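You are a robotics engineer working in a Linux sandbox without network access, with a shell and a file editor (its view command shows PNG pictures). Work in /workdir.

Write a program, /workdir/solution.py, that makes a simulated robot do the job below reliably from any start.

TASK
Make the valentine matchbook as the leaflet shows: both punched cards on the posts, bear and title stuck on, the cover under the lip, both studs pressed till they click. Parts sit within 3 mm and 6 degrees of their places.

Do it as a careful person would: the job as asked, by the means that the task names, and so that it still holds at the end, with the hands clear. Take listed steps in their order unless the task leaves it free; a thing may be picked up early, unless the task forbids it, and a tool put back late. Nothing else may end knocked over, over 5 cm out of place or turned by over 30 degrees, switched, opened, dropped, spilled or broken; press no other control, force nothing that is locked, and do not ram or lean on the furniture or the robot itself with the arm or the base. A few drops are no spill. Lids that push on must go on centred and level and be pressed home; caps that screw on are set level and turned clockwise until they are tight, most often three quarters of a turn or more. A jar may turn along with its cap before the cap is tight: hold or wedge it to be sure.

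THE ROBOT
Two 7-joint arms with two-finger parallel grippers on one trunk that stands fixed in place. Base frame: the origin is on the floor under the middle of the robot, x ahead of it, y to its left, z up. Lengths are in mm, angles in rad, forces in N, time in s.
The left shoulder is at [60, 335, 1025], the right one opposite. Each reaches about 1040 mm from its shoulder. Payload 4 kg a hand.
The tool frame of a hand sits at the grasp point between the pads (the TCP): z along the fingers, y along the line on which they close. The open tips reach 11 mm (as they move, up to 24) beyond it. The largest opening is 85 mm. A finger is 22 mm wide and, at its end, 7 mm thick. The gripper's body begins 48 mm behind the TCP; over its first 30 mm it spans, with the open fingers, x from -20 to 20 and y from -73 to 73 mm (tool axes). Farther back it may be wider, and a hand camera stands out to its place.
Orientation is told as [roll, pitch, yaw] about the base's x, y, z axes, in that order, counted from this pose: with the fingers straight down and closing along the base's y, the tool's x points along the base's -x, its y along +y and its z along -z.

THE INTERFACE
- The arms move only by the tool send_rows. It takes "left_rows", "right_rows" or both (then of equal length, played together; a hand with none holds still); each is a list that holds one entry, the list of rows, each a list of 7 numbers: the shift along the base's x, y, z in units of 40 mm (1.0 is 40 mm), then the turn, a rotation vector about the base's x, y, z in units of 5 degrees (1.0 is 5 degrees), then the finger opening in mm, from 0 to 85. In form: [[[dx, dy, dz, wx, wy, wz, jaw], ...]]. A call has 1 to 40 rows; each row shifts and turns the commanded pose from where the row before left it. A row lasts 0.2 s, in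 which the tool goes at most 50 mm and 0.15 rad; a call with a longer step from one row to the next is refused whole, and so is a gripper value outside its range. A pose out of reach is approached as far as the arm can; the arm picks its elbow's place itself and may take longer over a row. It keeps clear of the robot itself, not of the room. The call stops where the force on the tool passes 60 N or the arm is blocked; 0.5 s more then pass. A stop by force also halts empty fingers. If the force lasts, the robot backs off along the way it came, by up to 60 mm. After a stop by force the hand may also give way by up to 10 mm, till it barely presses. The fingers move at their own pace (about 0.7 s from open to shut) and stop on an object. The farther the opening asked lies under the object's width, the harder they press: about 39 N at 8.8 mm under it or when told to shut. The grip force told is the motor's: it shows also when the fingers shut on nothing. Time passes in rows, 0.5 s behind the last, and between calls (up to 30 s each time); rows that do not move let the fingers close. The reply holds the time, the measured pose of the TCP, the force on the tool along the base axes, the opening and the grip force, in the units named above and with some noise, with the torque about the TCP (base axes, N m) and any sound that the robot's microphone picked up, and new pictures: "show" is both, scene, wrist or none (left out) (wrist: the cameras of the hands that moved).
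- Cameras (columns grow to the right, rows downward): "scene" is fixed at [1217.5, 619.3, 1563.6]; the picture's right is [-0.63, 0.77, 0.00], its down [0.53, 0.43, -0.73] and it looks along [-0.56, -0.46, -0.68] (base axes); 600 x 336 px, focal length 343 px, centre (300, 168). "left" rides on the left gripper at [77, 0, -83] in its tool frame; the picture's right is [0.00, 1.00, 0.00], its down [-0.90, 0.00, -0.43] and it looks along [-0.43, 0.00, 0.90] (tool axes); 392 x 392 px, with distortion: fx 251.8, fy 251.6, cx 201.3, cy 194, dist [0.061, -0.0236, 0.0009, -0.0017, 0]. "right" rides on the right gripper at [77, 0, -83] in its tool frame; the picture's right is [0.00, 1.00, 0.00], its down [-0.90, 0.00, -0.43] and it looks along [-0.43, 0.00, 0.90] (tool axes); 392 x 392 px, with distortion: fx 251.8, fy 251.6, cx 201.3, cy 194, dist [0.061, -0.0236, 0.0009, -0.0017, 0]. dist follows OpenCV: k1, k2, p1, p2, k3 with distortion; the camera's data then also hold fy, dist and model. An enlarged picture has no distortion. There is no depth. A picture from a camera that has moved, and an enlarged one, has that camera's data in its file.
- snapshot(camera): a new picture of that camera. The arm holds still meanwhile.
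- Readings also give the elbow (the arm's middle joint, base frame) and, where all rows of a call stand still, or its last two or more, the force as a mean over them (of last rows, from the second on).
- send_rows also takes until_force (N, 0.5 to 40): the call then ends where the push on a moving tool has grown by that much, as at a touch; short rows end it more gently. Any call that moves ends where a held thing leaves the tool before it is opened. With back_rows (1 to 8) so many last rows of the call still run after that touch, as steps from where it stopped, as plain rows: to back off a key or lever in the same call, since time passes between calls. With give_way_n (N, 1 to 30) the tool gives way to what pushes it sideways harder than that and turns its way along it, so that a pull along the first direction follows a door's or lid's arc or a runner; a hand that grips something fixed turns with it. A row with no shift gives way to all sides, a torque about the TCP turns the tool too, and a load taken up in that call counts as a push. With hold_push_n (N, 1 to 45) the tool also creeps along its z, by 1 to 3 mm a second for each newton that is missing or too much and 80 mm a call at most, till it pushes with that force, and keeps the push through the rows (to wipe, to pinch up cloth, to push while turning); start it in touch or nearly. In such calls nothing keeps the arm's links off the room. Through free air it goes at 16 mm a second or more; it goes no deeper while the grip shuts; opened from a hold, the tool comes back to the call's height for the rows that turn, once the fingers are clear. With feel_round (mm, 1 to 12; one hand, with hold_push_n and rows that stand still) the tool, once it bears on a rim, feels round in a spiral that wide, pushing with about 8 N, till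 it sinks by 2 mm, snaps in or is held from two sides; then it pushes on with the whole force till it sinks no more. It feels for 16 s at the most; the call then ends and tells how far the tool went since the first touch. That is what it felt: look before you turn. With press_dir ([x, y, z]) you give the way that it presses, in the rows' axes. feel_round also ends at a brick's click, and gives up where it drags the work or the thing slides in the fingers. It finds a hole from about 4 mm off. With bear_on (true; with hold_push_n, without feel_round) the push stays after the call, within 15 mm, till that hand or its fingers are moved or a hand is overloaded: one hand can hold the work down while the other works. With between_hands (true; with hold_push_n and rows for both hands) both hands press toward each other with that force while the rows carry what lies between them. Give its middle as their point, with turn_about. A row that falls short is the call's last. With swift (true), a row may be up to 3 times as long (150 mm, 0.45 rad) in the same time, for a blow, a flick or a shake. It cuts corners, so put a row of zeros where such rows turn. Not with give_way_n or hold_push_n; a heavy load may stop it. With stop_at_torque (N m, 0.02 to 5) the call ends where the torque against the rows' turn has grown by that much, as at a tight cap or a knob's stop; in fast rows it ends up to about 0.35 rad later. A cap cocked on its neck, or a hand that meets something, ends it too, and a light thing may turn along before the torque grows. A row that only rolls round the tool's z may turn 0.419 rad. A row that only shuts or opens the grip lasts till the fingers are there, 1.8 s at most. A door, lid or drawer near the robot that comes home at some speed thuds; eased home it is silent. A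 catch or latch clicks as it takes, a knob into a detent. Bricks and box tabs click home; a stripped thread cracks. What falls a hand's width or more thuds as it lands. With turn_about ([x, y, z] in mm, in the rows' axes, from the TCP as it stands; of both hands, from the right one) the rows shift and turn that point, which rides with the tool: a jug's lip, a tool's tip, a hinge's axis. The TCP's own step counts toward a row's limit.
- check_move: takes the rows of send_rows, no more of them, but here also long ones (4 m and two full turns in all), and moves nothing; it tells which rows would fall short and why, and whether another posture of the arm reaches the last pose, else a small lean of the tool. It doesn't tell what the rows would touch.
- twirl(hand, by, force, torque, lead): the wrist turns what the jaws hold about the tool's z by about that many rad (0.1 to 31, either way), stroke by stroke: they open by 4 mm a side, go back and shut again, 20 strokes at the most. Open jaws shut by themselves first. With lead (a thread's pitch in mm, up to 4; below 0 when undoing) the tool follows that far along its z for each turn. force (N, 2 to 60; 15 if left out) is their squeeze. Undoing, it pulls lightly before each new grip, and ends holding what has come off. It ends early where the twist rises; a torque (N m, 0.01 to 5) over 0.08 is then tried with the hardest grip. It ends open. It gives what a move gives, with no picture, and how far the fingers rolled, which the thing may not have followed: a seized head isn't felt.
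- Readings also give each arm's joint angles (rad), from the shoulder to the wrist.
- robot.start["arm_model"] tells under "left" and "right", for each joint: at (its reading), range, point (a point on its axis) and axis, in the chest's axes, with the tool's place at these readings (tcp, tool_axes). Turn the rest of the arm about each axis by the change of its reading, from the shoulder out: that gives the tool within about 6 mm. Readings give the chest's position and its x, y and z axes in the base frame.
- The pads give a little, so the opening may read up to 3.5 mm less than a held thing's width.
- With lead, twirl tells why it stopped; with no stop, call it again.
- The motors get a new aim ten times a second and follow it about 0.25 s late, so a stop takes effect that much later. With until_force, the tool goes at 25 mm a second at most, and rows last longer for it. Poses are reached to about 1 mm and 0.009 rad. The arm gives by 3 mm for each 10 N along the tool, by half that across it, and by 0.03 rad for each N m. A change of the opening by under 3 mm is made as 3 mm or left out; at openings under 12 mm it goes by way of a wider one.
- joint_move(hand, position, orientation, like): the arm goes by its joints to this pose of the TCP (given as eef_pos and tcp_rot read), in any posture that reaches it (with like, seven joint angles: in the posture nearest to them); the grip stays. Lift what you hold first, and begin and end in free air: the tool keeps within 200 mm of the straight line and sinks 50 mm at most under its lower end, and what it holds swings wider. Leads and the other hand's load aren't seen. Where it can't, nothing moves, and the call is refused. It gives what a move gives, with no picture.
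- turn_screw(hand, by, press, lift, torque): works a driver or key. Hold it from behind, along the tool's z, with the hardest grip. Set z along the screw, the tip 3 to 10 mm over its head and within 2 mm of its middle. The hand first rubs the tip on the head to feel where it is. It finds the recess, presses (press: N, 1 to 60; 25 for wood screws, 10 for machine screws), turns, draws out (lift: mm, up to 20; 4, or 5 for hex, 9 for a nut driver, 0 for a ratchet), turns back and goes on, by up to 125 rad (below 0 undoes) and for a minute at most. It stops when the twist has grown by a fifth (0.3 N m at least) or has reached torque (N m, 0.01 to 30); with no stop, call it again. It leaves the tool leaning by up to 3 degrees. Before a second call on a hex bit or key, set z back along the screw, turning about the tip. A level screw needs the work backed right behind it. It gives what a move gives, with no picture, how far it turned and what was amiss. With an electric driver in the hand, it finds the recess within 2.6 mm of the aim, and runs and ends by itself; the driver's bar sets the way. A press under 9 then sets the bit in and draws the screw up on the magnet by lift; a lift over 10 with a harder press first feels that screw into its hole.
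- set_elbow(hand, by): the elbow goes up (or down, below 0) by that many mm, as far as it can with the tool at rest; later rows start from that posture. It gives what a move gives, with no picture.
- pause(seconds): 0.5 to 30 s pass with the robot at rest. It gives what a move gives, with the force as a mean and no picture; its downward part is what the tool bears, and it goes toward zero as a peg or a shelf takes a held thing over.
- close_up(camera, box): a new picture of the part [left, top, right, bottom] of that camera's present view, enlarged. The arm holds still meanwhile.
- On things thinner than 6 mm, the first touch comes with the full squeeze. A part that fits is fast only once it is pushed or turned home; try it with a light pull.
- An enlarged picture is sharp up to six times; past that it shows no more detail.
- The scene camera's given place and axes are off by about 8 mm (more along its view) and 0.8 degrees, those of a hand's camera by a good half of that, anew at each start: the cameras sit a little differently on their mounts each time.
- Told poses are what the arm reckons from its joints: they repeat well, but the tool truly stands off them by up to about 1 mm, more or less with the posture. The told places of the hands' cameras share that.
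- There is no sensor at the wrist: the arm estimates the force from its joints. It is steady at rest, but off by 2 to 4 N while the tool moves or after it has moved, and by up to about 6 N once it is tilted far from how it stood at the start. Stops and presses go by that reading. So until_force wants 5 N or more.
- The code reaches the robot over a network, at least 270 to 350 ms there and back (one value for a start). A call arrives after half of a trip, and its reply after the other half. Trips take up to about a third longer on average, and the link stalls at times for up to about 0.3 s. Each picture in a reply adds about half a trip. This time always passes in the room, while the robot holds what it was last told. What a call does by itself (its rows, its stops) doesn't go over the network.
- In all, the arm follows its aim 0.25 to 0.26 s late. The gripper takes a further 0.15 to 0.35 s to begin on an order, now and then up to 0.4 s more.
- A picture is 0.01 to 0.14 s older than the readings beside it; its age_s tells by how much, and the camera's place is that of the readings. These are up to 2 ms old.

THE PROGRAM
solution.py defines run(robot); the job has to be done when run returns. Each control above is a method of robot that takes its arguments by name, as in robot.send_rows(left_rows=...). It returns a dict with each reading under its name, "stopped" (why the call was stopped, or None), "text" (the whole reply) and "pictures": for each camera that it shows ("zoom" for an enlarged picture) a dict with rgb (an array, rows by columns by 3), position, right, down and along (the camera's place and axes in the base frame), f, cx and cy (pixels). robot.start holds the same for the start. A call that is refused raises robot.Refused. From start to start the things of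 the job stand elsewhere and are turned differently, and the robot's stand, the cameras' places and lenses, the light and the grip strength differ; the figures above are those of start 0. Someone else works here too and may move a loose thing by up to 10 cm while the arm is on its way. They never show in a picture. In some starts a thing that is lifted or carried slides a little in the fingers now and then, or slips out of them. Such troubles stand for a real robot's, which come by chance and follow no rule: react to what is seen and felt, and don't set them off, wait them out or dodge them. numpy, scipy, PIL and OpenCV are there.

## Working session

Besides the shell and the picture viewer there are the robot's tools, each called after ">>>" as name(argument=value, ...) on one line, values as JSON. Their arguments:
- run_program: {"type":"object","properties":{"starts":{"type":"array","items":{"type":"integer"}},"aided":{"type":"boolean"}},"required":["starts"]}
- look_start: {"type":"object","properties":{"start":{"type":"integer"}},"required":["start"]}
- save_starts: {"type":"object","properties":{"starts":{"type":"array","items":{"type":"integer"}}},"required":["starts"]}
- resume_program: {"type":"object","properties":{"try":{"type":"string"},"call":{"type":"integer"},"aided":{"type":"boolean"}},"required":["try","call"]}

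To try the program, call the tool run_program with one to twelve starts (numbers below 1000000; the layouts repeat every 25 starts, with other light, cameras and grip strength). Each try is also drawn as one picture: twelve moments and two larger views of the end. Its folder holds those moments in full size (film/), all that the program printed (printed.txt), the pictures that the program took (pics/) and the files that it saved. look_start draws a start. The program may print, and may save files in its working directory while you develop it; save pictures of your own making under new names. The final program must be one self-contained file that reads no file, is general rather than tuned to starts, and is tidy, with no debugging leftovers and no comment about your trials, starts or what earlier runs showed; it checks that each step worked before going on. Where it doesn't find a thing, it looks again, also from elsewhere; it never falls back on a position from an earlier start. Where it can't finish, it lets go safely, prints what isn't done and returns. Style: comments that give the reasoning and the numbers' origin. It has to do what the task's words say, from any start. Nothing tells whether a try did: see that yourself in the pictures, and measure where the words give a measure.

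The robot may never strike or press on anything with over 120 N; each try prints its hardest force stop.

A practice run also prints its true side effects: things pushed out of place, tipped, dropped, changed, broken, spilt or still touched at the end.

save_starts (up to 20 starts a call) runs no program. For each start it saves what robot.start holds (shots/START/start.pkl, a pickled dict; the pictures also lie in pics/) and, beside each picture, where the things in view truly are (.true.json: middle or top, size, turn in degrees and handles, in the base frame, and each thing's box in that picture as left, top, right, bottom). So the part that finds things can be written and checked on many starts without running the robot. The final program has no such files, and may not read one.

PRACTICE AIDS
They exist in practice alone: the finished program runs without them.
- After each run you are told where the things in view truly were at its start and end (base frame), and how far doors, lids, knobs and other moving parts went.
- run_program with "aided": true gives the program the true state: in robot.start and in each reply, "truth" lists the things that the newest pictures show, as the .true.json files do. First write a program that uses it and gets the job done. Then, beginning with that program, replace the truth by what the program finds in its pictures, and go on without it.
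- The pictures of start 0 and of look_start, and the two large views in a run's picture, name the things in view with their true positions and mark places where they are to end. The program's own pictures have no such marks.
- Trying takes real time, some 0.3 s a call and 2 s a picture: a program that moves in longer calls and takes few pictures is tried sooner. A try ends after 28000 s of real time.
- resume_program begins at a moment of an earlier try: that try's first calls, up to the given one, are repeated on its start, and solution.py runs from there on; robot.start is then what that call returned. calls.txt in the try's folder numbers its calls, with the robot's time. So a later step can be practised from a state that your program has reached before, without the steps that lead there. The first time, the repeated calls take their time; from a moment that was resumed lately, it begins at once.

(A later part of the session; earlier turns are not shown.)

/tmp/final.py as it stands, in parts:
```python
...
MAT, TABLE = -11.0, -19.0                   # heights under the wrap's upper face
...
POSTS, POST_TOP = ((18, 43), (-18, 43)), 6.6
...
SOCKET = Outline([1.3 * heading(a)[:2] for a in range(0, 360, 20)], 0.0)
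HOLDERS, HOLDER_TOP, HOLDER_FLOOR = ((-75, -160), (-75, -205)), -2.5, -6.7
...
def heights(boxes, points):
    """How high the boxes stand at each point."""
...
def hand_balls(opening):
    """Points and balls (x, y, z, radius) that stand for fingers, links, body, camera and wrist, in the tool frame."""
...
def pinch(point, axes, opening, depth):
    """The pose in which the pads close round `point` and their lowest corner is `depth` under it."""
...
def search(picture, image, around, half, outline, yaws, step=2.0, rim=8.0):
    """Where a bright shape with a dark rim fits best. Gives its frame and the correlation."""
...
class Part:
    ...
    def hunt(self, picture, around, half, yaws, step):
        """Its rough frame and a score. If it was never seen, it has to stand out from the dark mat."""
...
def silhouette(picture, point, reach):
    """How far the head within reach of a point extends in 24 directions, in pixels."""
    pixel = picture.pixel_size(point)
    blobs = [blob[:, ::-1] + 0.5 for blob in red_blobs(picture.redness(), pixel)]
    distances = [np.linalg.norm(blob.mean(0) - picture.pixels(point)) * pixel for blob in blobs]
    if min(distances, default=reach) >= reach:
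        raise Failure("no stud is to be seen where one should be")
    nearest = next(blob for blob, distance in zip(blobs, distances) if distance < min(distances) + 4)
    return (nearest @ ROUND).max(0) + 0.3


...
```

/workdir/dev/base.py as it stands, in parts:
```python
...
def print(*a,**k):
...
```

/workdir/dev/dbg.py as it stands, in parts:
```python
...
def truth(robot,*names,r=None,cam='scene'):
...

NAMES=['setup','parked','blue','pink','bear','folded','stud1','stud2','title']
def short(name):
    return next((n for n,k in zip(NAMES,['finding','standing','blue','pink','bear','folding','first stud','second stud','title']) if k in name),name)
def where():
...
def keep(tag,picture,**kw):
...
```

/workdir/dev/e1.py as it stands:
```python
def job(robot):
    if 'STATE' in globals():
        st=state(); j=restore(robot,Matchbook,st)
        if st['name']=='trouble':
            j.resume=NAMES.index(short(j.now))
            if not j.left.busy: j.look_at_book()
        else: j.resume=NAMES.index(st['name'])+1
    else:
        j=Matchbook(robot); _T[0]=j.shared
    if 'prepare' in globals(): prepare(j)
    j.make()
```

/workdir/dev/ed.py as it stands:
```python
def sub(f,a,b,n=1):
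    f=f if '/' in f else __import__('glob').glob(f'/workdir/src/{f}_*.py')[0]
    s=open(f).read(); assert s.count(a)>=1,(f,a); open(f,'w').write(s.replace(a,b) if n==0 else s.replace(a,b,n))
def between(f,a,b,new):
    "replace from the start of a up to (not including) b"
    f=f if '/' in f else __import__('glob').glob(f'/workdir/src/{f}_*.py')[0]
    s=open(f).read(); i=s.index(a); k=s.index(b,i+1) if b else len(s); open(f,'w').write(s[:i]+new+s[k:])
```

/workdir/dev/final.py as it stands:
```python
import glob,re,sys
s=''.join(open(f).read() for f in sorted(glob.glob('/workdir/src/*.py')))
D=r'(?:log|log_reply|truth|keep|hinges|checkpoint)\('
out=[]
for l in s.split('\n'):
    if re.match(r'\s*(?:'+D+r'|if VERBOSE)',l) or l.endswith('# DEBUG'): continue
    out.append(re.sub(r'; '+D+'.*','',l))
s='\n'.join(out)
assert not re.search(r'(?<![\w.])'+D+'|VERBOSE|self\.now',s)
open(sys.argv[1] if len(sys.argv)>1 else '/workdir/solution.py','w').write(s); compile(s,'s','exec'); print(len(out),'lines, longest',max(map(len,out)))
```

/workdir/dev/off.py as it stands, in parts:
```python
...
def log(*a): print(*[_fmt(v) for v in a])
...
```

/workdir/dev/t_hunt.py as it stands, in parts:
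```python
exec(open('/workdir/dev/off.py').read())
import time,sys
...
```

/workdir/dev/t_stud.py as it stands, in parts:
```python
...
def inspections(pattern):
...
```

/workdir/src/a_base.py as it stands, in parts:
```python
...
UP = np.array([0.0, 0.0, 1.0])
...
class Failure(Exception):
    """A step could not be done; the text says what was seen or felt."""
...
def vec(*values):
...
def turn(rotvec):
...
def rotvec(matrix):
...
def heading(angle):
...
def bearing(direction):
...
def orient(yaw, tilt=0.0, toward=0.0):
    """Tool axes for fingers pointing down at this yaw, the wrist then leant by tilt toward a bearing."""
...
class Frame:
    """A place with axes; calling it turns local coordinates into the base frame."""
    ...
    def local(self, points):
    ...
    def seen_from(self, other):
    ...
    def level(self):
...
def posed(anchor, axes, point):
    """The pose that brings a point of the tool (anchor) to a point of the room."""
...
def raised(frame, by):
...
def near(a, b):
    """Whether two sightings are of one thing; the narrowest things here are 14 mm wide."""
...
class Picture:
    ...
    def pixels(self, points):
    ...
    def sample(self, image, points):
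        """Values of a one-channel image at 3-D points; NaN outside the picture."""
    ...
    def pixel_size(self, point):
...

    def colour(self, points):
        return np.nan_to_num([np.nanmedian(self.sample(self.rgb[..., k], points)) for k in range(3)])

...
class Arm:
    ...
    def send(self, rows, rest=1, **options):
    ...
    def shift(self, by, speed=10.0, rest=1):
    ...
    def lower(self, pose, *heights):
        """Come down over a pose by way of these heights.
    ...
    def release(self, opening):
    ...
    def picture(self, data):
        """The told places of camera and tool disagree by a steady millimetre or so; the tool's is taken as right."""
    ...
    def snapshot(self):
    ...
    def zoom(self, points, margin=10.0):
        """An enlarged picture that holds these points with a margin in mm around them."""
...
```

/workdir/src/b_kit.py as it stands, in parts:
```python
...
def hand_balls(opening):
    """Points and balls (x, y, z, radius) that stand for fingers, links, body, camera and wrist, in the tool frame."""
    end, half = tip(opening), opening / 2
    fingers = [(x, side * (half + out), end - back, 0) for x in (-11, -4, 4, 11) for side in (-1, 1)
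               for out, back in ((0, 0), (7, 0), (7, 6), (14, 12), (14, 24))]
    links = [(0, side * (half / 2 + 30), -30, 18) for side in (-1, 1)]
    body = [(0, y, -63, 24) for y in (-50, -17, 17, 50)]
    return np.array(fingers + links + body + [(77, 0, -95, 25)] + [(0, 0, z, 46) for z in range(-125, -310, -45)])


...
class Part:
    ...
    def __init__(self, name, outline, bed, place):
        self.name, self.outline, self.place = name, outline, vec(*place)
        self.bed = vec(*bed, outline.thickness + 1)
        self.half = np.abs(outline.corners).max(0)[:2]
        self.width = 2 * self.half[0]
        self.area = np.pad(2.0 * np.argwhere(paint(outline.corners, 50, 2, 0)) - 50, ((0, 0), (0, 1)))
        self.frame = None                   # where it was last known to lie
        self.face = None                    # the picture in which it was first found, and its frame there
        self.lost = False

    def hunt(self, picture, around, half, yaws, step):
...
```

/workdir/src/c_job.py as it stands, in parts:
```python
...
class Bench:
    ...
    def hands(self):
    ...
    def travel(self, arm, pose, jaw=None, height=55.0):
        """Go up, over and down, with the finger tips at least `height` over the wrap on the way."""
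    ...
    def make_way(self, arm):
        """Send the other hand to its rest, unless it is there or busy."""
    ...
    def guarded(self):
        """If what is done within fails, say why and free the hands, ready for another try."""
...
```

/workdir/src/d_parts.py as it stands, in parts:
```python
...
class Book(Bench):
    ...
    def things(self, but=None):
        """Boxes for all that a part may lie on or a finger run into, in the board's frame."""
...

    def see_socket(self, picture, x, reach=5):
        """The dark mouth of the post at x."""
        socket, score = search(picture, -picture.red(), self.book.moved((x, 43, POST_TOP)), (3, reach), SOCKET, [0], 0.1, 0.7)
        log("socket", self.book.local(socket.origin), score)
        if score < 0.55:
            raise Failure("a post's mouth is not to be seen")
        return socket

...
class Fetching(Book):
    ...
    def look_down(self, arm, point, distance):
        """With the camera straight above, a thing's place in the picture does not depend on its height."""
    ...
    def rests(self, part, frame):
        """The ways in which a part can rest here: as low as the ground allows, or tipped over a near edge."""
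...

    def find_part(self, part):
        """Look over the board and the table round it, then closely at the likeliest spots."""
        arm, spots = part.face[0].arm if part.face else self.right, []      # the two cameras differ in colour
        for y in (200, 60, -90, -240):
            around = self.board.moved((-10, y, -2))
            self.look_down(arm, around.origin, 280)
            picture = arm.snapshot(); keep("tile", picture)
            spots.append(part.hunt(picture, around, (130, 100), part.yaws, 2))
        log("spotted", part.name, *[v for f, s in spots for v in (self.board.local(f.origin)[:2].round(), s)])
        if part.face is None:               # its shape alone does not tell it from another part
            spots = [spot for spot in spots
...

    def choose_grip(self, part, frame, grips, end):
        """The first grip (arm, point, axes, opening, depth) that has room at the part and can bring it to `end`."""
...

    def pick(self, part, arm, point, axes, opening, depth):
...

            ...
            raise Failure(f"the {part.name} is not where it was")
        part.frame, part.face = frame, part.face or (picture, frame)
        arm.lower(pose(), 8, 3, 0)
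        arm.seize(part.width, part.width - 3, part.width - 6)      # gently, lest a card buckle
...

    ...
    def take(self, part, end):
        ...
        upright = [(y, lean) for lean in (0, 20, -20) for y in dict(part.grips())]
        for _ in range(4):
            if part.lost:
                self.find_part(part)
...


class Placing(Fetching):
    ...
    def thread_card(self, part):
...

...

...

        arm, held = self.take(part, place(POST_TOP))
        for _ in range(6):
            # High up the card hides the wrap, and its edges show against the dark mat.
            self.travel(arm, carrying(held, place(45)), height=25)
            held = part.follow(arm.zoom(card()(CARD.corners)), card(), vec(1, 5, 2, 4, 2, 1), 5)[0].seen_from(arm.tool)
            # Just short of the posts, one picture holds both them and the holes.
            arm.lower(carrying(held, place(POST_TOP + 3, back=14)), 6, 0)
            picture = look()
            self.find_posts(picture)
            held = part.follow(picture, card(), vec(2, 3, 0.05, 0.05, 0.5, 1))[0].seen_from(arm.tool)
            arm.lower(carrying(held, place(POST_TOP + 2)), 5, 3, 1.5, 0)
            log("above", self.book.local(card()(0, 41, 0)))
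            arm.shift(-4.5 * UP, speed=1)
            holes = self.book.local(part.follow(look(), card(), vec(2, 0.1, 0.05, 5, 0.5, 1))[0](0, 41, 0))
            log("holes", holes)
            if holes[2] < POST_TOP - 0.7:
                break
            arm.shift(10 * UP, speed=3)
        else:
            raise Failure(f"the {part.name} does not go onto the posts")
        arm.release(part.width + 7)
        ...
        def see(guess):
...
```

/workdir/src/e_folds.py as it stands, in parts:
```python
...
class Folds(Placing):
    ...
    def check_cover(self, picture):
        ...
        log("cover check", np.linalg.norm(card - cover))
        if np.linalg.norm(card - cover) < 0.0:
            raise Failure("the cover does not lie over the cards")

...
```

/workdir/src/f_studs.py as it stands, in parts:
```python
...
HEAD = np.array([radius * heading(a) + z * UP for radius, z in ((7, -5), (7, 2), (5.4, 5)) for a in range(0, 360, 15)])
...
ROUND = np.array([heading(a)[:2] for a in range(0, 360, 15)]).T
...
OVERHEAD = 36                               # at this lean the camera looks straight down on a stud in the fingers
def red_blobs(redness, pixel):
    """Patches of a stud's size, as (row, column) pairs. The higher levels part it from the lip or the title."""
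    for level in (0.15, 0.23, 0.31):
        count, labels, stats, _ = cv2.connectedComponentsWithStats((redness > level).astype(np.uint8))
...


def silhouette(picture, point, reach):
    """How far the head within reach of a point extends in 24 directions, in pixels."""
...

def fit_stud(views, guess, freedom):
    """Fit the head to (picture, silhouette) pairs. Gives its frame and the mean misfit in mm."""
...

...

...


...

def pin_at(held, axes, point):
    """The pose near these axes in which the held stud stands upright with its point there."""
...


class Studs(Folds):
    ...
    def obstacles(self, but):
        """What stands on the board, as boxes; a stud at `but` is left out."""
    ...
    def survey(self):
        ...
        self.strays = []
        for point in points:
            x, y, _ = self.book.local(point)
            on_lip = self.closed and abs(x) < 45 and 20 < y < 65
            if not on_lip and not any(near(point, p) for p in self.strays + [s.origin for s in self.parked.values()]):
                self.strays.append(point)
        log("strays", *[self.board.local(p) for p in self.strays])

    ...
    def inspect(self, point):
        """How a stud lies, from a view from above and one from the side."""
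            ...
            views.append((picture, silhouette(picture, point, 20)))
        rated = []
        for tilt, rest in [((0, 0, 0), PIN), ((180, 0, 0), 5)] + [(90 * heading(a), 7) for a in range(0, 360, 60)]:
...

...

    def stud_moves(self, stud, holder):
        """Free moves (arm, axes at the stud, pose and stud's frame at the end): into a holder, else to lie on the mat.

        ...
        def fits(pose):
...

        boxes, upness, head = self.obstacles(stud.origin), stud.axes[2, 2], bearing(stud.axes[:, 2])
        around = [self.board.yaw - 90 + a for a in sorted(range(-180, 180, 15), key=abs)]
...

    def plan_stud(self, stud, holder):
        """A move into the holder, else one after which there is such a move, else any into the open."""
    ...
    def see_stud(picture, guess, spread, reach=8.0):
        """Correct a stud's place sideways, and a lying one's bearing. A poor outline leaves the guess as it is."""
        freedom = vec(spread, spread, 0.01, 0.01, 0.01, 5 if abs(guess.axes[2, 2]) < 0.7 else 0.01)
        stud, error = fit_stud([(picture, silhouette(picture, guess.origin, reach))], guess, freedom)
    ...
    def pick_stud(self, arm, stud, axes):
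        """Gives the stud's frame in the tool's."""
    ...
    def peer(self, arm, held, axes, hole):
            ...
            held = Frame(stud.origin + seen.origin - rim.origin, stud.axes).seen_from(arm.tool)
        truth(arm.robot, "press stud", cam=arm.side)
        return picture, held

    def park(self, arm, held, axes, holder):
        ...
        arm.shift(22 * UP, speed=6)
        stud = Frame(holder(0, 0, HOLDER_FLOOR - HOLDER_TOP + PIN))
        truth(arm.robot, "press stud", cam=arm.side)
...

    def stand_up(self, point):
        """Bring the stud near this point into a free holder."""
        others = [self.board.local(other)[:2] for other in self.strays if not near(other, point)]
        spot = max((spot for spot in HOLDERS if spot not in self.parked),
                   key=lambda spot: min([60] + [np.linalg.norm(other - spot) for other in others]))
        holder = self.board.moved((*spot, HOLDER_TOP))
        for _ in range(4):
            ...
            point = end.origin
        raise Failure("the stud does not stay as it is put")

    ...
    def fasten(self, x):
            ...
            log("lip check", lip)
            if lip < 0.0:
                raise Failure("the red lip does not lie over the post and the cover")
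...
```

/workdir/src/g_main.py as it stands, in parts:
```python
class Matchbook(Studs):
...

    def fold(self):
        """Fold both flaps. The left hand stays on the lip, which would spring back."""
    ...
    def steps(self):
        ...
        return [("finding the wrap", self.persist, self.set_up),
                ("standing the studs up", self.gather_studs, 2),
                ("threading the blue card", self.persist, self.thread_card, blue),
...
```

```bash
cd /workdir; cp -r src /tmp/src_047; cat > /tmp/e.py <<'P'
import sys; sys.path.insert(0,'/workdir/dev')
from ed import *
# sockets
between('d','    def see_socket(','        log("socket"','''    def see_socket(self, picture, x):
        """The mouth of the post at x. Light may fall into it, but it is never as yellow as the brass round it."""
        socket, score = search(picture, -picture.yellowness(), self.book.moved((x, 43, POST_TOP)), (7, 7), SOCKET, [0], 0.1, 0.7)
''')
sub('d','''        if score < 0.55:
            raise Failure("a post's''','''        if score < 0.5:
            raise Failure("a post's''')
sub('a','''    def colour(self, points):''','''    def yellowness(self):
        """0.15 or more on the brass of posts and pins, about 0 on all else."""
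        _, green, blue = cv2.split(cv2.GaussianBlur(self.rgb, (0, 0), 0.6))
        return (green - blue) / (green + blue + 100)

    def colour(self, points):''')
# thresholds
sub('e','np.linalg.norm(card - cover) < 0.0:','np.linalg.norm(card - cover) < 0.035:    # a third of what the two colours differ by')
sub('f','if lip < 0.0:','if lip < 0.1:')
sub('b','((0, 0), (7, 0), (7, 6), (14, 12), (14, 24))','((0, 0), (0, 12), (0, 24), (7, 0), (7, 6), (14, 12), (14, 24))')
# studs
between('f','HEAD = ','ROUND = ','''HEAD = np.array([radius * heading(a) + z * UP for radius, z in ((7, -5.3), (7, 2.8), (5.2, 5.3)) for a in range(0, 360, 15)])
PIN = 11.0                                  # from the head's middle to the pin's point
# It can rest on its pin, on pin and rim, on its side, on its bevel or on its top.
RESTS = [turn(tilt * heading(a)) for tilt in (0, 43, 90, 137, 180) for a in range(0, 360, 15 if tilt % 180 else 360)]
''')
sub('f','(0.15, 0.23, 0.31)','np.arange(0.15, 0.4, 0.04)')
between('f','def fit_stud(','def pin_at(','''def overhang(picture, extent, stud):
    """By how many mm the head at this frame sticks out of a silhouette, in each direction."""
    return ((picture.pixels(stud(HEAD)) @ ROUND).max(0) - extent) * picture.pixel_size(stud.origin)


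def fit_stud(views, guess, freedom):
    """Fit the head to (picture, silhouette) pairs. Gives its frame and the mean misfit in mm."""
    def moved(c):
        return Frame(guess.origin + c[:3], turn(c[3:]) @ guess.axes)

    def errors(c):
        return np.concatenate([overhang(*view, moved(c)) for view in views])

    change = np.zeros(6)
    for weigh in (lambda r: r / 3, tamed):
        change = least_squares(lambda c: np.r_[weigh(errors(c) / 0.3), c / freedom], change, method="lm").x
    return moved(change), np.abs(errors(change)).mean()


def unlikeness(views, stud):
    """How badly the stud's turn fits: the outlines' misfit in mm without shift and swell, less a bonus for the pin.

    The outline hardly tells the head's top from its underside. The pin does, unless the head hides it.
    """
    free = np.column_stack([*ROUND, np.ones(24)])
    shape = np.eye(24) - free @ np.linalg.pinv(free)
    pin = stud(np.outer(np.linspace(6.5, 10, 8), -UP))
    brass = [np.median(np.nan_to_num(picture.sample(picture.yellowness(), pin))) for picture, _ in views
             if stud.local(picture.eye.origin)[2] < 0.42 * np.linalg.norm(stud.local(picture.eye.origin))]
    return np.mean([np.abs(shape @ overhang(*view, stud)) for view in views]) - (np.clip(max(brass), 0, 0.1) if brass else 0.05)


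def stature(axes):
    """How high the middle of a stud that is turned so lies over the ground."""
    return -(np.vstack([HEAD, -PIN * UP]) @ axes[2]).min()


''')
between('f','        rated = []','    def stud_moves','''        middle = fit_stud(views, Frame(point), vec(20, 20, 20, 0.01, 0.01, 0.01))[0].origin
        stud = min((Frame(middle, axes) for axes in RESTS), key=lambda stud: unlikeness(views, stud))
        stud, error = fit_stud(views, stud, vec(20, 20, 20, 0.01, 0.01, 10))
        if error > 0.6:
            raise Failure("the red thing is not a stud")
        # Two views give the height to 2 mm only; the surface that it rests on gives it better.
        place = self.board.local(stud.origin) - stature(stud.axes) * UP
        levels = list(heights(self.things(), place + 5 * np.c_[ROUND.T, np.zeros(24)]))
        levels += [HOLDER_FLOOR for spot in HOLDERS if np.linalg.norm(place[:2] - spot) < 3]
        off = min(np.subtract(levels, place[2]), key=abs)
        stud = fit_stud(views[:1], raised(stud, off if abs(off) < 3.5 else 0), vec(5, 5, 0.01, 0.01, 0.01, 5))[0]
        log("stud", self.board.local(stud.origin), stud.axes[:, 2], "error", error, "ground", place[2])
        return stud

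    @staticmethod
    def stud_grip(stud, axes):
        """The finger tips reach to the head's lower rim, but stay 1.5 mm off the ground."""
        return pinch(stud.origin, axes, 14, min(4.5 if stud.axes[2, 2] > 0.9 else 5.5, stature(stud.axes) - 1.5))

''')
between('f','        boxes, upness, head =','    def plan_stud','''        boxes, head = self.obstacles(stud.origin), bearing(stud.axes[:, 2])
        tilt = np.degrees(np.arccos(np.clip(stud.axes[2, 2], -1, 1)))
        around = [self.board.yaw - 90 + a for a in sorted(range(-180, 180, 15), key=abs)]
        if tilt < 20:
            grips = [(yaw, lean, 0) for lean in (OVERHEAD, 15, 50) for yaw in around]
        elif tilt > 160:
            grips = [] if holder else [(yaw, lean, dip) for lean, dip in ((60, 90), (20, 0)) for yaw in around]
        else:
            leans, dips = ((60, 40, 20, -35, -20), [tilt]) if holder else ((0, 20, -20, 40, -35, 60), [tilt - 90, 0])
            grips = [(head + 90 - 90 * way, lean, way * dip) for dip in dips for lean in leans for way in (1, -1)
                     if -36 < lean - way * dip < 61]
        for arm, (yaw, lean, dip) in itertools.product(self.hands(), grips):
            grip = self.stud_grip(stud, orient(yaw, lean, yaw))
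            held = stud.seen_from(grip)
            height = MAT + stature(orient(0, lean - dip) @ held.axes)
            ends = [holder(0, 0, 8)] if holder else [self.board(-72, y, height) for y in (-70, -10, 50)]
            for end, end_yaw in itertools.product(ends, around) if fits(grip) else ():
                pose = posed(held.origin, orient(end_yaw, lean - dip, end_yaw), end)
                lowest = self.board.local(pose(hand_balls(24)[:, :3]))[:, 2].min()
                pose = raised(pose, max(0, MAT + 1.5 - lowest))
                if fits(pose):
                    yield arm, grip.axes, pose, Frame(end, pose.axes @ held.axes)

''')
sub('f','5 if abs(guess.axes[2, 2]) < 0.7 else 0.01','5 if abs(guess.axes[2, 2]) < 0.9 else 0.01')
between('f','        stud = Frame(holder(0, 0, HOLDER_FLOOR','    def stand_up','''        truth(arm.robot, "press stud", cam=arm.side)

''')
between('f','''        for _ in range(4):
            stud = self.inspect''','        raise Failure("the stud does not stay','''        for _ in range(6):
            stud = self.inspect(point)
            self.strays = [other for other in self.strays if not near(other, stud.origin)]
            if stud.axes[2, 2] > 0.9 and np.linalg.norm(holder.local(stud.origin)[:2]) < 4:
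                self.parked[spot] = stud
                return
            arm, axes, pose, end = self.plan_stud(stud, holder)
            self.make_way(arm)
            held = self.pick_stud(arm, stud, axes)
            if near(end.origin, holder.origin):
                self.park(arm, held, pose.axes, holder)
            else:
                self.travel(arm, raised(pose, 15), height=30)
                arm.lower(pose, 5, 0)
                arm.release(20)
                arm.send([], rest=5)        # let it come to rest between the fingers
                arm.shift(22 * UP, speed=6)
            point = end.origin
''')
sub('f','''        others = [self.board.local(other)[:2] for other in self.strays if not near(other, point)]
        spot = max((spot for spot in HOLDERS if spot not in self.parked),
                   key=lambda spot: min([60] + [np.linalg.norm(other - spot) for other in others]))
''','''        def room(spot):
            place = self.board(*spot, 0)
            return min([60] + [np.linalg.norm(other - place) for other in self.strays if not near(other, point)]) + near(place, point)

        spot = max((spot for spot in HOLDERS if spot not in self.parked), key=room)
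''')
sub('f','''            x, y, _ = self.book.local(point)
            on_lip = self.closed and abs(x) < 45 and 20 < y < 65
            if not on_lip and not any(near(point, p) for p in self.strays + [s.origin for s in self.parked.values()]):
''','''            x, y, _ = self.book.local(point)
            on_lip = self.closed and abs(x) < 45 and 20 < y < 65
            if not on_lip and not any(near(point, p) for p in self.strays + [s.origin for s in self.parked.values()]):
''')
P
python3 /tmp/e.py; dev/build.sh; cat dev/off.py dev/t_hunt.py
```

```text
import glob,json,re,os,types
for _f in sorted(glob.glob('/workdir/src/*.py')): exec(compile(open(_f).read(),_f,'exec'))
exec(open('/workdir/dev/dbg.py').read())
def log(*a): print(*[_fmt(v) for v in a])
def load(f,mount=np.zeros(6),bias=np.zeros(3),skew=np.zeros(3)):
    f=f.replace('.png','').replace('.json','')
    j=json.load(open(f+'.json')); p={k:(np.array(v,float) if isinstance(v,list) else v) for k,v in j.items()}
    p['rgb']=cv2.imread(f+'.png')[:,:,::-1].copy()
    return Picture(p,types.SimpleNamespace(mount=np.array(mount,float),bias=np.array(bias,float),skew=np.array(skew,float)))
def ortho(p,frame,hx,hy,step):
    g=plane_grid(frame,hx,hy,step)
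    return np.nan_to_num(np.stack([p.sample(p.rgb[...,k],g) for k in range(3)],-1)).astype(np.uint8)
def save(f,im): cv2.imwrite(f,np.ascontiguousarray(np.asarray(im)[:,:,::-1]))
def mounts(d):
    return [np.array(eval(re.search(r'mount (\[.*?\])',l).group(1))) for l in open(d+'/log.txt') if ' mount ' in l]
def draw(p,pts,col=(0,255,0),im=None,k=2):
    im=cv2.resize(p.rgb.astype(np.uint8),None,fx=k,fy=k,interpolation=cv2.INTER_CUBIC) if im is None else im
    for u in p.pixels(np.atleast_2d(pts)): cv2.circle(im,(int((u[0]*k-.5)*16),int((u[1]*k-.5)*16)),16,col,-1,cv2.LINE_AA,4)
    return im
def kept(f):
    import pickle; d,m,b,sk,kw=pickle.load(open(f,'rb'))
    return Picture(d,types.SimpleNamespace(mount=m,bias=b,skew=sk)),{k:_dec(v) for k,v in kw.items()}
def fake(board,cls=None):
    r={'pictures':{'left':{},'right':{}}}
    for s in('left','right'): r.update({s+'_eef_pos':np.zeros(3),s+'_tcp_rot':np.zeros(3)})
    j=(cls or Studs)(types.SimpleNamespace(start=r)); j.board=j.book=Frame(board); return j
exec(open('/workdir/dev/off.py').read())
import time,sys
_log=log; log=lambda *a:None
for d in ['044_start3','044_start7','044_start10']:
    d='/workdir/runs/'+d; L=open(d+'/log.txt').read().split('\n')
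    st=json.loads(open(d+'/state.jsonl').readline()); board=_dec(st['job']['board'])
    calls={l.split()[1]:int(l.split()[0]) for l in open(d+'/calls.txt') if l[0].isdigit()}
    j=fake(board.origin,Matchbook); j.board=j.book=board
    for p in j.parts: p.frame=board.moved(p.bed)
    P={p.name:p for p in j.parts}
    for i,l in enumerate(L):
        m=re.match(r'([\d.]+) locate (.*?) <(\[.*?\]) y(\S+)',l)
        if m and P[m.group(2)].face is None:
            side='left' if 'gripped left' in ' '.join(L[i:i+3]) else 'right'
            a={k:_dec(v) for k,v in st[side].items()}
            k=sum(1 for c in open(d+'/calls.txt') if 'close_up' in c and float(c.split()[1])<=float(m.group(1))); f=sorted(glob.glob(d+'/pics/*_zoom.png'),key=lambda f:int(f.split('/')[-1].split('_')[0]))[k]
            P[m.group(2)].face=(load(f,a['mount'],a['bias'],a['skew']),board.moved(eval(m.group(3)),float(m.group(4))*UP))
    seen=set(); tr={}
    for l in L:
        for n,c,y,t in re.findall(r'(blue card|pink card|bear) ?(?:sticker)?:(\[.*?\]) y(\S+) t(\d+)',l): tr[n]=(np.array(eval(c))-board.origin,t)
        m=re.match(r'([\d.]+) spotted (.*?) (-?\d+) ',l)
        if m:
            p=P[m.group(2)]; key=(p.name,m.group(3),tuple(tr[p.name][0].round()))
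            if key in seen: continue
            seen.add(key)
            pic,_=kept(d+f'/k{float(m.group(1)):06.1f}_tile.pkl'); t0=time.time()
            fr,sc=p.hunt(pic,board.moved((-15,int(m.group(3)),-2)),(120,90),range(-180,180,10),2)
            e=np.linalg.norm((fr.origin-board.origin-tr[p.name][0])[:2])
            inside=abs(tr[p.name][0][1]-int(m.group(3)))<90
            print(p.name[:4],f"{'HIT' if e<12 else 'MISS' if inside else 'none'} y{fr.yaw:.0f} {sc:.2f} t{tr[p.name][1]}",end=' | ' if len(seen)%6 else '\n')
    print(time.time()-t0)
```

```bash
cd /workdir; cat > /tmp/e.py <<'P'
import sys; sys.path.insert(0,'/workdir/dev')
from ed import *
between('f','''        for point in points:
            x, y, _ = self.book''','        log("strays"','''        known = [stud.origin for stud in self.parked.values()] + [self.book(x, 43, 0) for x in self.fastened]
        for point in points:
            if not any(near(point, other) for other in known + self.strays):
                self.strays.append(point)
''')
between('d','    def find_part(','    def choose_grip','''    def look_closely(self, part, guess):
        """Whether the part lies within 16 mm of a guess. If so, its frame is brought up to date."""
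        arm = self.right
        self.look_down(arm, guess.origin, 170)
        picture = arm.zoom(guess(part.outline.corners), margin=25)
        frame, likeness = part.hunt(picture, guess, (16, 16), range(-15, 16, 3), 1)
        frame, score = max((part.see(picture, rest) for rest in self.rests(part, frame)), key=lambda seen: seen[1])
        log("found", part.name, frame.seen_from(self.board), rotvec(frame.level().axes.T @ frame.axes), likeness, score); keep("found", picture, frame=frame)
        truth(arm.robot, part.name.split()[0] + " p", "padded " + part.name, cam=arm.side)
        if likeness > 0.5 and score > 0.6:
            part.frame, part.face, part.lost = frame, part.face or (picture, frame), False
        return not part.lost

    def find_part(self, part):
        """Look where it last lay; else over the board and the table round it, then closely at the likeliest spots."""
        if self.look_closely(part, part.frame):
            return
        spots = []
        for y in (200, 60, -90, -240):
            around = self.board.moved((-10, y, -2))
            self.look_down(self.right, around.origin, 280)
            picture = self.right.snapshot(); keep("tile", picture)
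            spots.append(part.hunt(picture, around, (130, 100), part.yaws, 2))
        log("spotted", part.name, *[v for f, s in spots for v in (self.board.local(f.origin)[:2].round(), s)])
        if part.face is None:               # its shape alone does not tell it from another part
            spots = [spot for spot in spots
                     if not any(near(spot[0].origin, other.frame.origin) for other in self.parts if other is not part)]
        for frame, _ in sorted(spots, key=lambda spot: -spot[1])[:3]:
            with self.guarded():
                if self.look_closely(part, frame):
                    return
        raise Failure(f"the {part.name} is nowhere to be seen")

''')
sub('d','part.frame, part.face = frame, part.face or (picture, frame)\n        arm.lower(pose','part.frame = frame\n        arm.lower(pose')
sub('b','        self.lost = False\n','        self.lost = True                    # whenever it may not lie there\n')
sub('g','''    def fold(self):''','''    def find_parts(self):
        """Get to know how each part looks while it lies alone on its bed."""
        for part in sorted(self.parts, key=lambda part: part.bed[1]):
            if part.lost:
                self.find_part(part)

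    def fold(self):''')
sub('g','''                ("standing the studs up"''','''                ("finding the parts", self.persist, self.find_parts),
                ("standing the studs up"''')
sub('/workdir/dev/dbg.py',"NAMES=['setup',","NAMES=['setup','parts',")
sub('/workdir/dev/dbg.py',"['finding','standing'","['finding the wrap','finding the parts','standing'")
P
python3 /tmp/e.py; dev/build.sh; cat > /tmp/t.py <<'P'
exec(open('/workdir/dev/t_stud.py').read())
_log=log; log=lambda *a:None
for d,t,j,p,ax,pics in inspections('04[4-7]_*'):
    try: views=[(q,silhouette(q,p,20)) for q in pics]
    except Failure as e: print(d,t,e); continue
    middle = fit_stud(views, Frame(p), vec(20, 20, 20, 0.01, 0.01, 0.01))[0].origin
    R={}
    for axes in RESTS:
        k=int(round(np.degrees(np.arccos(np.clip(axes[2,2],-1,1))))); u=unlikeness(views,Frame(middle,axes))
        if k not in R or u<R[k][0]: R[k]=(u,axes)
    k=min(R,key=lambda k:R[k][0]); stud,err=fit_stud(views,Frame(middle,R[k][1]),vec(20,20,20,.01,.01,10))
    s=sorted(v[0] for v in R.values())
    print(d,t,'old',int(np.degrees(np.arccos(ax[2]))),int(bearing(ax)) if abs(ax[2])<.9 else '','new',k,int(bearing(stud.axes[:,2])) if k%180 else '',' '.join(f'{v[0]:.2f}' for v in R.values()),f'margin {s[1]-s[0]:.2f} err {err:.2f} ground {j.board.local(stud.origin)[2]-stature(stud.axes):.1f}')
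P
python3 /tmp/t.py
```

```text
46_start13 112.2 old 0  new 0  0.02 0.16 0.33 0.20 0.08 margin 0.06 err 0.28 ground -12.3
46_start13 160.3 old 0  new 0  0.01 0.16 0.32 0.21 0.07 margin 0.06 err 0.24 ground -12.0
46_start14 112.5 old 0  new 0  0.03 0.17 0.35 0.21 0.08 margin 0.05 err 0.26 ground -12.2
46_start14 160.5 old 0  new 0  0.09 0.17 0.37 0.21 0.15 margin 0.06 err 0.35 ground -20.2
46_start15 128.7 old 0  new 0  0.01 0.17 0.35 0.22 0.07 margin 0.06 err 0.32 ground -11.7
46_start15 174.7 old 0  new 0  0.06 0.16 0.38 0.20 0.12 margin 0.05 err 0.34 ground -12.0
46_start16 111.5 old 0  new 0  0.05 0.18 0.36 0.22 0.10 margin 0.05 err 0.33 ground -20.3
46_start16 160.3 old 0  new 0  0.03 0.16 0.36 0.20 0.09 margin 0.06 err 0.34 ground -12.2
046_start7 115.9 old 0  new 0  0.04 0.16 0.37 0.20 0.10 margin 0.06 err 0.32 ground -11.6
046_start7 180.5 old 90 79 new 90 80 0.34 0.30 0.10 0.34 0.38 margin 0.20 err 0.38 ground -19.9
046_start7 224.1 old 90 -89 new 90 -92 0.34 0.30 0.05 0.35 0.38 margin 0.25 err 0.38 ground -11.8
47_start26 110.1 old 0  new 0  0.01 0.17 0.35 0.21 0.07 margin 0.05 err 0.32 ground -12.0
47_start26 157.9 old 0  new 0  0.06 0.19 0.36 0.23 0.11 margin 0.05 err 0.35 ground -12.1
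47_start27 120.5 old 0  new 0  0.06 0.17 0.39 0.20 0.12 margin 0.05 err 0.46 ground -11.9
47_start27 174.1 old 0  new 43 111 0.37 0.10 0.36 0.18 0.42 margin 0.08 err 0.55 ground -20.4
47_start27 777.1 old 0  new 137 -108 0.29 0.17 0.37 0.05 0.34 margin 0.12 err 0.46 ground -12.2
47_start27 928.0 old 90 -176 new 43 94 0.36 0.09 0.41 0.18 0.41 margin 0.09 err 0.47 ground -12.4
47_start27 948.9 old 90 -176 new 43 95 0.36 0.09 0.40 0.19 0.40 margin 0.09 err 0.49 ground -12.0
47_start27 970.4 old 90 -176 new 43 94 0.36 0.09 0.39 0.19 0.40 margin 0.10 err 0.46 ground -12.3
47_start27 992.1 old 90 -176 new 43 95 0.37 0.09 0.39 0.19 0.41 margin 0.09 err 0.45 ground -12.6
47_start27 1012.9 old 90 -177 new 43 95 0.36 0.09 0.39 0.19 0.40 margin 0.09 err 0.47 ground -12.3
47_start27 1033.7 old 90 -176 new 43 95 0.35 0.09 0.39 0.18 0.40 margin 0.09 err 0.48 ground -12.2
47_start27 1059.6 old 90 -175 new 43 95 0.36 0.09 0.39 0.18 0.40 margin 0.10 err 0.46 ground -12.5
47_start27 1081.1 old 90 -175 new 43 95 0.35 0.08 0.39 0.18 0.40 margin 0.10 err 0.48 ground -12.2
47_start27 1102.0 old 0  new 43 95 0.36 0.08 0.40 0.18 0.40 margin 0.10 err 0.46 ground -12.4
47_start27 1369.9 old 90 -174 new 43 97 0.34 0.07 0.40 0.16 0.38 margin 0.10 err 0.51 ground -4.0
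47_start27 1643.2 old 90 -88 new 90 -91 0.37 0.29 0.07 0.34 0.41 margin 0.21 err 0.40 ground -12.4
47_start29 114.5 old 0  new 0  0.04 0.16 0.36 0.19 0.10 margin 0.06 err 0.26 ground -11.8
47_start29 160.8 old 0  new 0  0.05 0.16 0.38 0.20 0.11 margin 0.06 err 0.32 ground -12.0
47_start33 126.1 old 180  new 180  0.05 0.19 0.30 0.24 -0.01 margin 0.06 err 0.28 ground -19.8
47_start33 162.8 old 180  new 180  0.03 0.16 0.35 0.20 -0.03 margin 0.06 err 0.23 ground -11.9
47_start33 198.2 old 90 -91 new 90 -93 0.32 0.32 0.05 0.37 0.37 margin 0.27 err 0.38 ground -11.7
47_start33 246.3 old 0  new 0  0.04 0.18 0.33 0.22 0.09 margin 0.05 err 0.31 ground -12.1
47_start34 109.4 old 0  new 0  0.04 0.16 0.34 0.20 0.09 margin 0.05 err 0.32 ground -19.8
47_start34 156.1 old 0  new 0  0.05 0.16 0.35 0.21 0.11 margin 0.06 err 0.37 ground -19.8
47_start35 112.4 old 0  new 0  0.01 0.18 0.35 0.22 0.06 margin 0.06 err 0.30 ground -11.4
47_start35 156.2 old 0  new 0  0.02 0.16 0.35 0.21 0.07 margin 0.05 err 0.32 ground -12.0
47_start36 110.5 old 0  new 0  0.02 0.16 0.34 0.21 0.08 margin 0.06 err 0.30 ground -12.2
47_start36 156.9 old 0  new 0  0.05 0.16 0.36 0.20 0.11 margin 0.06 err 0.34 ground -12.4
47_start36 247.6 old 180  new 180  0.18 0.18 0.27 0.28 0.12 margin 0.07 err 0.54 ground -12.7
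47_start36 282.1 old 180  new 180  0.04 0.19 0.34 0.23 -0.02 margin 0.06 err 0.29 ground -11.8
47_start36 318.1 old 90 -88 new 90 -91 0.34 0.30 0.05 0.35 0.38 margin 0.25 err 0.36 ground -12.9
47_start43 123.2 old 0  new 0  0.01 0.16 0.35 0.19 0.07 margin 0.05 err 0.27 ground -12.4
47_start43 183.7 old 90 -14 new 90 -14 0.28 0.26 0.01 0.27 0.33 margin 0.25 err 0.37 ground -11.3
47_start43 217.5 old 90 -90 new 90 -92 0.32 0.30 0.05 0.35 0.36 margin 0.25 err 0.39 ground -12.2
```

```bash
cd /workdir; cat > /tmp/t.py <<'P'
exec(open('/workdir/dev/t_stud.py').read())
_log=log; log=lambda *a:None
for d,t,j,p,ax,pics in list(inspections('04[4-7]_*'))[::4]:
    views=[(q,silhouette(q,p,20)) for q in pics]
    middle = fit_stud(views, Frame(p), vec(20, 20, 20, 0.01, 0.01, 0.01))[0].origin
    stud = min((Frame(middle, axes) for axes in RESTS), key=lambda stud: unlikeness(views, stud))
    stud,err=fit_stud(views,stud,vec(20,20,20,.01,.01,10))
    print(d,t,[round(overhang(*v,stud).mean(),2) for v in views],round(pics[0].pixel_size(p),3))
P
python3 /tmp/t.py
```

```text
46_start13 112.2 [np.float64(0.14), np.float64(0.37)] 0.15
46_start15 128.7 [np.float64(0.15), np.float64(0.47)] 0.15
046_start7 115.9 [np.float64(0.18), np.float64(0.46)] 0.15
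47_start26 157.9 [np.float64(0.17), np.float64(0.51)] 0.148
47_start27 928.0 [np.float64(0.41), np.float64(0.49)] 0.153
47_start27 1012.9 [np.float64(0.41), np.float64(0.49)] 0.153
47_start27 1102.0 [np.float64(0.4), np.float64(0.48)] 0.149
47_start29 160.8 [np.float64(0.16), np.float64(0.47)] 0.149
47_start33 246.3 [np.float64(0.1), np.float64(0.47)] 0.15
47_start35 156.2 [np.float64(0.14), np.float64(0.49)] 0.15
47_start36 282.1 [np.float64(0.14), np.float64(0.43)] 0.153
47_start43 217.5 [np.float64(0.31), np.float64(0.37)] 0.151
```

```bash
cd /workdir; cat > /tmp/e.py <<'P'
import sys; sys.path.insert(0,'/workdir/dev')
from ed import *
sub('f','    return (nearest @ ROUND).max(0) + 0.3\n','    return (nearest @ ROUND).max(0) + 0.35 / pixel      # its rounded edge is not quite as red\n')
sub('f','''        # Two views give the height to 2 mm only; the surface that it rests on gives it better.
        place = self.board.local(stud.origin) - stature(stud.axes) * UP
''','''        # Two views give the height to 2 mm only; the surface that it rests on gives it better.
        place = self.board.local(stud.origin) - stature(stud.axes) * UP
''')
sub('f','''        off = min(np.subtract(levels, place[2]), key=abs)
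        stud = fit_stud(views[:1], raised(stud, off if abs(off) < 3.5 else 0)''','''        off = min(np.subtract(levels, place[2]), key=lambda off: abs(off - 1))      # its top shines, so it is seen too low
        stud = fit_stud(views[:1], raised(stud, off if abs(off - 1) < 3 else 1)''')
P
python3 /tmp/e.py; python3 /tmp/t.py | head -4; python3 dev/final.py; cat dev/e1.py >/dev/null
```

```text
46_start13 112.2 [np.float64(-0.08), np.float64(0.1)] 0.15
46_start15 128.7 [np.float64(-0.06), np.float64(0.21)] 0.15
046_start7 115.9 [np.float64(-0.05), np.float64(0.19)] 0.15
47_start26 157.9 [np.float64(-0.05), np.float64(0.24)] 0.148
1584 lines, longest 138
/workdir/dev/final.py:9: SyntaxWarning: invalid escape sequence '\.'
  assert not re.search(r'(?<![\w.])'+D+'|VERBOSE|self\.now',s)
```

>>> run_program(starts=[27,36])

```text
start 27: the program ran to its end; ended at 915 s after 464 calls; force stops 0; side effects: none; picture: runs/048_start27/film.png
truly, at the start (base frame, mm): blue punched card middle [725.0, 155.0, 771.0], turned 178.0 degrees; pink punched card middle [725.0, -275.0, 771.0], turned -178.0 degrees; padded bear sticker middle [630.0, 138.0, 771.0], turned 180.0 degrees; padded title sticker middle [630.0, -295.0, 771.0], turned 180.0 degrees; red press stud middle [571.0, -313.0, 758.0], turned -37.0 degrees; red press stud middle [774.0, -146.0, 766.0], turned -28.0 degrees; matchbook wrap lip middle [690.0, 41.0, 768.0], turned to 0.0 degrees (shut 90.0, open 0.0); matchbook leaflet middle [668.0, 481.0, 883.0], turned -88.0 degrees; matchbook wrap front cover middle [690.0, -133.0, 768.0], turned to -0.0 degrees (shut 90.0, open 0.0); matchbook wrap foot fold middle [690.0, 26.0, 768.0], turned to 0.0 degrees (shut 90.0,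 open 0.0); matchbook wrap spine middle [690.0, -86.0, 768.0], turned to -0.0 degrees (shut 90.0, open 0.0); matchbook wrap middle [690.0, -30.0, 768.0], turned 180.0 degrees; grey project board middle [685.0, -60.0, 760.0], turned -90.0 degrees
truly, at the end (base frame, mm): blue punched card middle [694.0, -28.0, 770.0], turned 180.0 degrees; padded bear sticker middle [693.0, -36.0, 773.0], turned 178.0 degrees; padded title sticker middle [693.0, -66.0, 777.0], turned 179.0 degrees; red press stud middle [712.0, 12.0, 780.0], turned -29.0 degrees; matchbook leaflet middle [668.0, 481.0, 883.0], turned -88.0 degrees
truly, parts that move: matchbook wrap lip turns from 90 (shut) to 0 (open) degrees: 0 at the start, 0 to 94.6 on the way, 76.6 at the end; matchbook wrap front cover turns from 90 (shut) to 0 (open) degrees: -0 at the start, -1.8 to 95.6 on the way, 93.3 at the end; matchbook wrap foot fold turns from 90 (shut) to 0 (open) degrees: 0 at the start, 0 to 113.7 on the way, 101.3 at the end; matchbook wrap spine turns from 90 (shut) to 0 (open) degrees: -0 at the start, -1 to 118.4 on the way, 86.2 at the end
trouble: something slipped out of the right hand

start 36: the program ran to its end; ended at 1266 s after 727 calls; force stops 0; side effects: none; picture: runs/048_start36/film.png
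truly, at the start (base frame, mm): blue punched card middle [725.0, 105.0, 771.0], turned 178.0 degrees; pink punched card middle [725.0, -325.0, 771.0], turned -178.0 degrees; padded bear sticker middle [630.0, 88.0, 771.0], turned 180.0 degrees; padded title sticker middle [630.0, -345.0, 771.0], turned 180.0 degrees; red press stud middle [769.0, -140.0, 766.0], turned 17.0 degrees; red press stud middle [609.0, -65.0, 766.0], turned -20.0 degrees; matchbook wrap front cover middle [690.0, -183.0, 768.0], turned to -0.0 degrees (shut 90.0, open 0.0); matchbook leaflet middle [663.0, 400.0, 883.0], turned -93.0 degrees; matchbook wrap spine middle [690.0, -136.0, 768.0], turned to -0.0 degrees (shut 90.0, open 0.0); matchbook wrap middle [690.0, -80.0, 768.0], turned 180.0 degrees; grey project board middle [685.0, -110.0, 760.0], turned -90.0 degrees; matchbook wrap foot fold middle [690.0, -24.0, 768.0], turned to 0.0 degrees (shut 90.0, open 0.0); matchbook wrap lip middle [690.0, -9.0, 768.0], turned to 0.0 degrees (shut 90.0, open 0.0)
truly, at the end (base frame, mm): blue punched card middle [696.0, -75.0, 770.0], turned 176.0 degrees; pink punched card middle [696.0, -75.0, 771.0], turned 176.0 degrees; padded bear sticker middle [695.0, -85.0, 773.0], turned 176.0 degrees; padded title sticker middle [631.0, -345.0, 771.0], turned 180.0 degrees; red press stud middle [615.0, -239.0, 770.0], turned -29.0 degrees; matchbook leaflet middle [663.0, 400.0, 883.0], turned -93.0 degrees
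truly, parts that move: matchbook wrap front cover turns from 90 (shut) to 0 (open) degrees: -0 at the start, -0 to 96.7 on the way, 91.6 at the end; matchbook wrap spine turns from 90 (shut) to 0 (open) degrees: -0 at the start, -1.9 to 118.7 on the way, 87.9 at the end; matchbook wrap foot fold turns from 90 (shut) to 0 (open) degrees: 0 at the start, -0.6 to 119.5 on the way, 101.8 at the end; matchbook wrap lip turns from 90 (shut) to 0 (open) degrees: 0 at the start, -7.3 to 88.2 on the way, 75.8 at the end
trouble: the stud does not click into its post
trouble: the stud does not click into its post
trouble: the stud does not click into its post
trouble: the stud does not click into its post
trouble: the stud does not click into its post
trouble: the stud does not click into its post
stopped: gave up after 6 tries
not done: pressing the second stud in
not done: sticking the title on
```

```bash
cd /workdir; ls runs/048_start36 | head; ls runs/048_start36/pics | tail -40; grep -n "" runs/048_start36/calls.txt | sed -n '330,420p' | cut -c1-200
```

```text
calls.txt
film
film.png
pics
printed.txt
solution.py
645_right.json
645_right.png
647_right.json
647_right.png
649_zoom.json
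649_zoom.png
658_zoom.json
658_zoom.png
671_zoom.json
671_zoom.png
683_zoom.json
683_zoom.png
695_zoom.json
695_zoom.png
710_right.json
710_right.png
711_zoom.json
711_zoom.png
713_right.json
713_right.png
715_right.json
715_right.png
717_zoom.json
717_zoom.png
719_zoom.json
719_zoom.png
721_right.json
721_right.png
723_right.json
723_right.png
725_zoom.json
725_zoom.png
734_zoom.json
734_zoom.png
746_zoom.json
746_zoom.png
758_zoom.json
758_zoom.png
770_zoom.json
770_zoom.png
330:330 616.6 s send_rows
331:331 618.2 s send_rows
332:332 619.4 s send_rows
333:333 620.7 s send_rows
334:334 621.0 s close_up
335:335 622.9 s send_rows
336:336 624.0 s send_rows
337:337 625.2 s send_rows
338:338 627.0 s send_rows
339:339 628.8 s send_rows
340:340 630.4 s send_rows
341:341 632.1 s send_rows
342:342 633.7 s send_rows
343:343 634.9 s send_rows
344:344 636.3 s send_rows
345:345 636.6 s close_up
346:346 638.4 s send_rows
347:347 639.6 s send_rows
348:348 640.8 s send_rows
349:349 642.6 s send_rows
350:350 644.4 s send_rows
351:351 646.1 s send_rows
352:352 647.7 s send_rows
353:353 649.5 s send_rows
354:354 652.5 s send_rows
355:355 653.7 s send_rows
356:356 655.3 s send_rows
357:357 657.3 s send_rows
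358:358 659.4 s send_rows
359:359 661.6 s send_rows
360:360 668.6 s send_rows
361:361 670.9 s send_rows
362:362 671.2 s snapshot
363:363 671.8 s close_up
364:364 675.2 s send_rows
365:365 675.4 s snapshot
366:366 678.2 s send_rows
367:367 678.5 s snapshot
368:368 684.1 s send_rows
369:369 684.4 s close_up
370:370 688.7 s send_rows
371:371 689.0 s close_up
372:372 693.2 s send_rows
373:373 693.5 s snapshot
374:374 696.3 s send_rows
375:375 696.6 s snapshot
376:376 700.2 s send_rows
377:377 700.4 s close_up
378:378 702.0 s send_rows
379:379 703.6 s send_rows
380:380 705.0 s send_rows
381:381 707.4 s send_rows
382:382 709.1 s send_rows
383:383 711.7 s send_rows
384:384 712.9 s send_rows
385:385 714.3 s send_rows
386:386 714.6 s close_up
387:387 716.4 s send_rows
388:388 717.6 s send_rows
389:389 718.8 s send_rows
390:390 720.7 s send_rows
391:391 722.5 s send_rows
392:392 723.8 s send_rows
393:393 725.6 s send_rows
394:394 727.2 s send_rows
395:395 728.4 s send_rows
396:396 729.8 s send_rows
397:397 730.1 s close_up
398:398 731.9 s send_rows
399:399 733.1 s send_rows
400:400 734.3 s send_rows
401:401 736.0 s send_rows
402:402 737.8 s send_rows
403:403 739.2 s send_rows
404:404 741.0 s send_rows
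405:405 742.6 s send_rows
406:406 743.8 s send_rows
407:407 745.1 s send_rows
408:408 745.4 s close_up
409:409 747.2 s send_rows
410:410 748.4 s send_rows
411:411 749.6 s send_rows
412:412 751.4 s send_rows
413:413 753.2 s send_rows
414:414 754.8 s send_rows
415:415 756.6 s send_rows
416:416 758.2 s send_rows
417:417 759.4 s send_rows
418:418 760.7 s send_rows
419:419 761.0 s close_up
420:420 763.0 s send_rows
```

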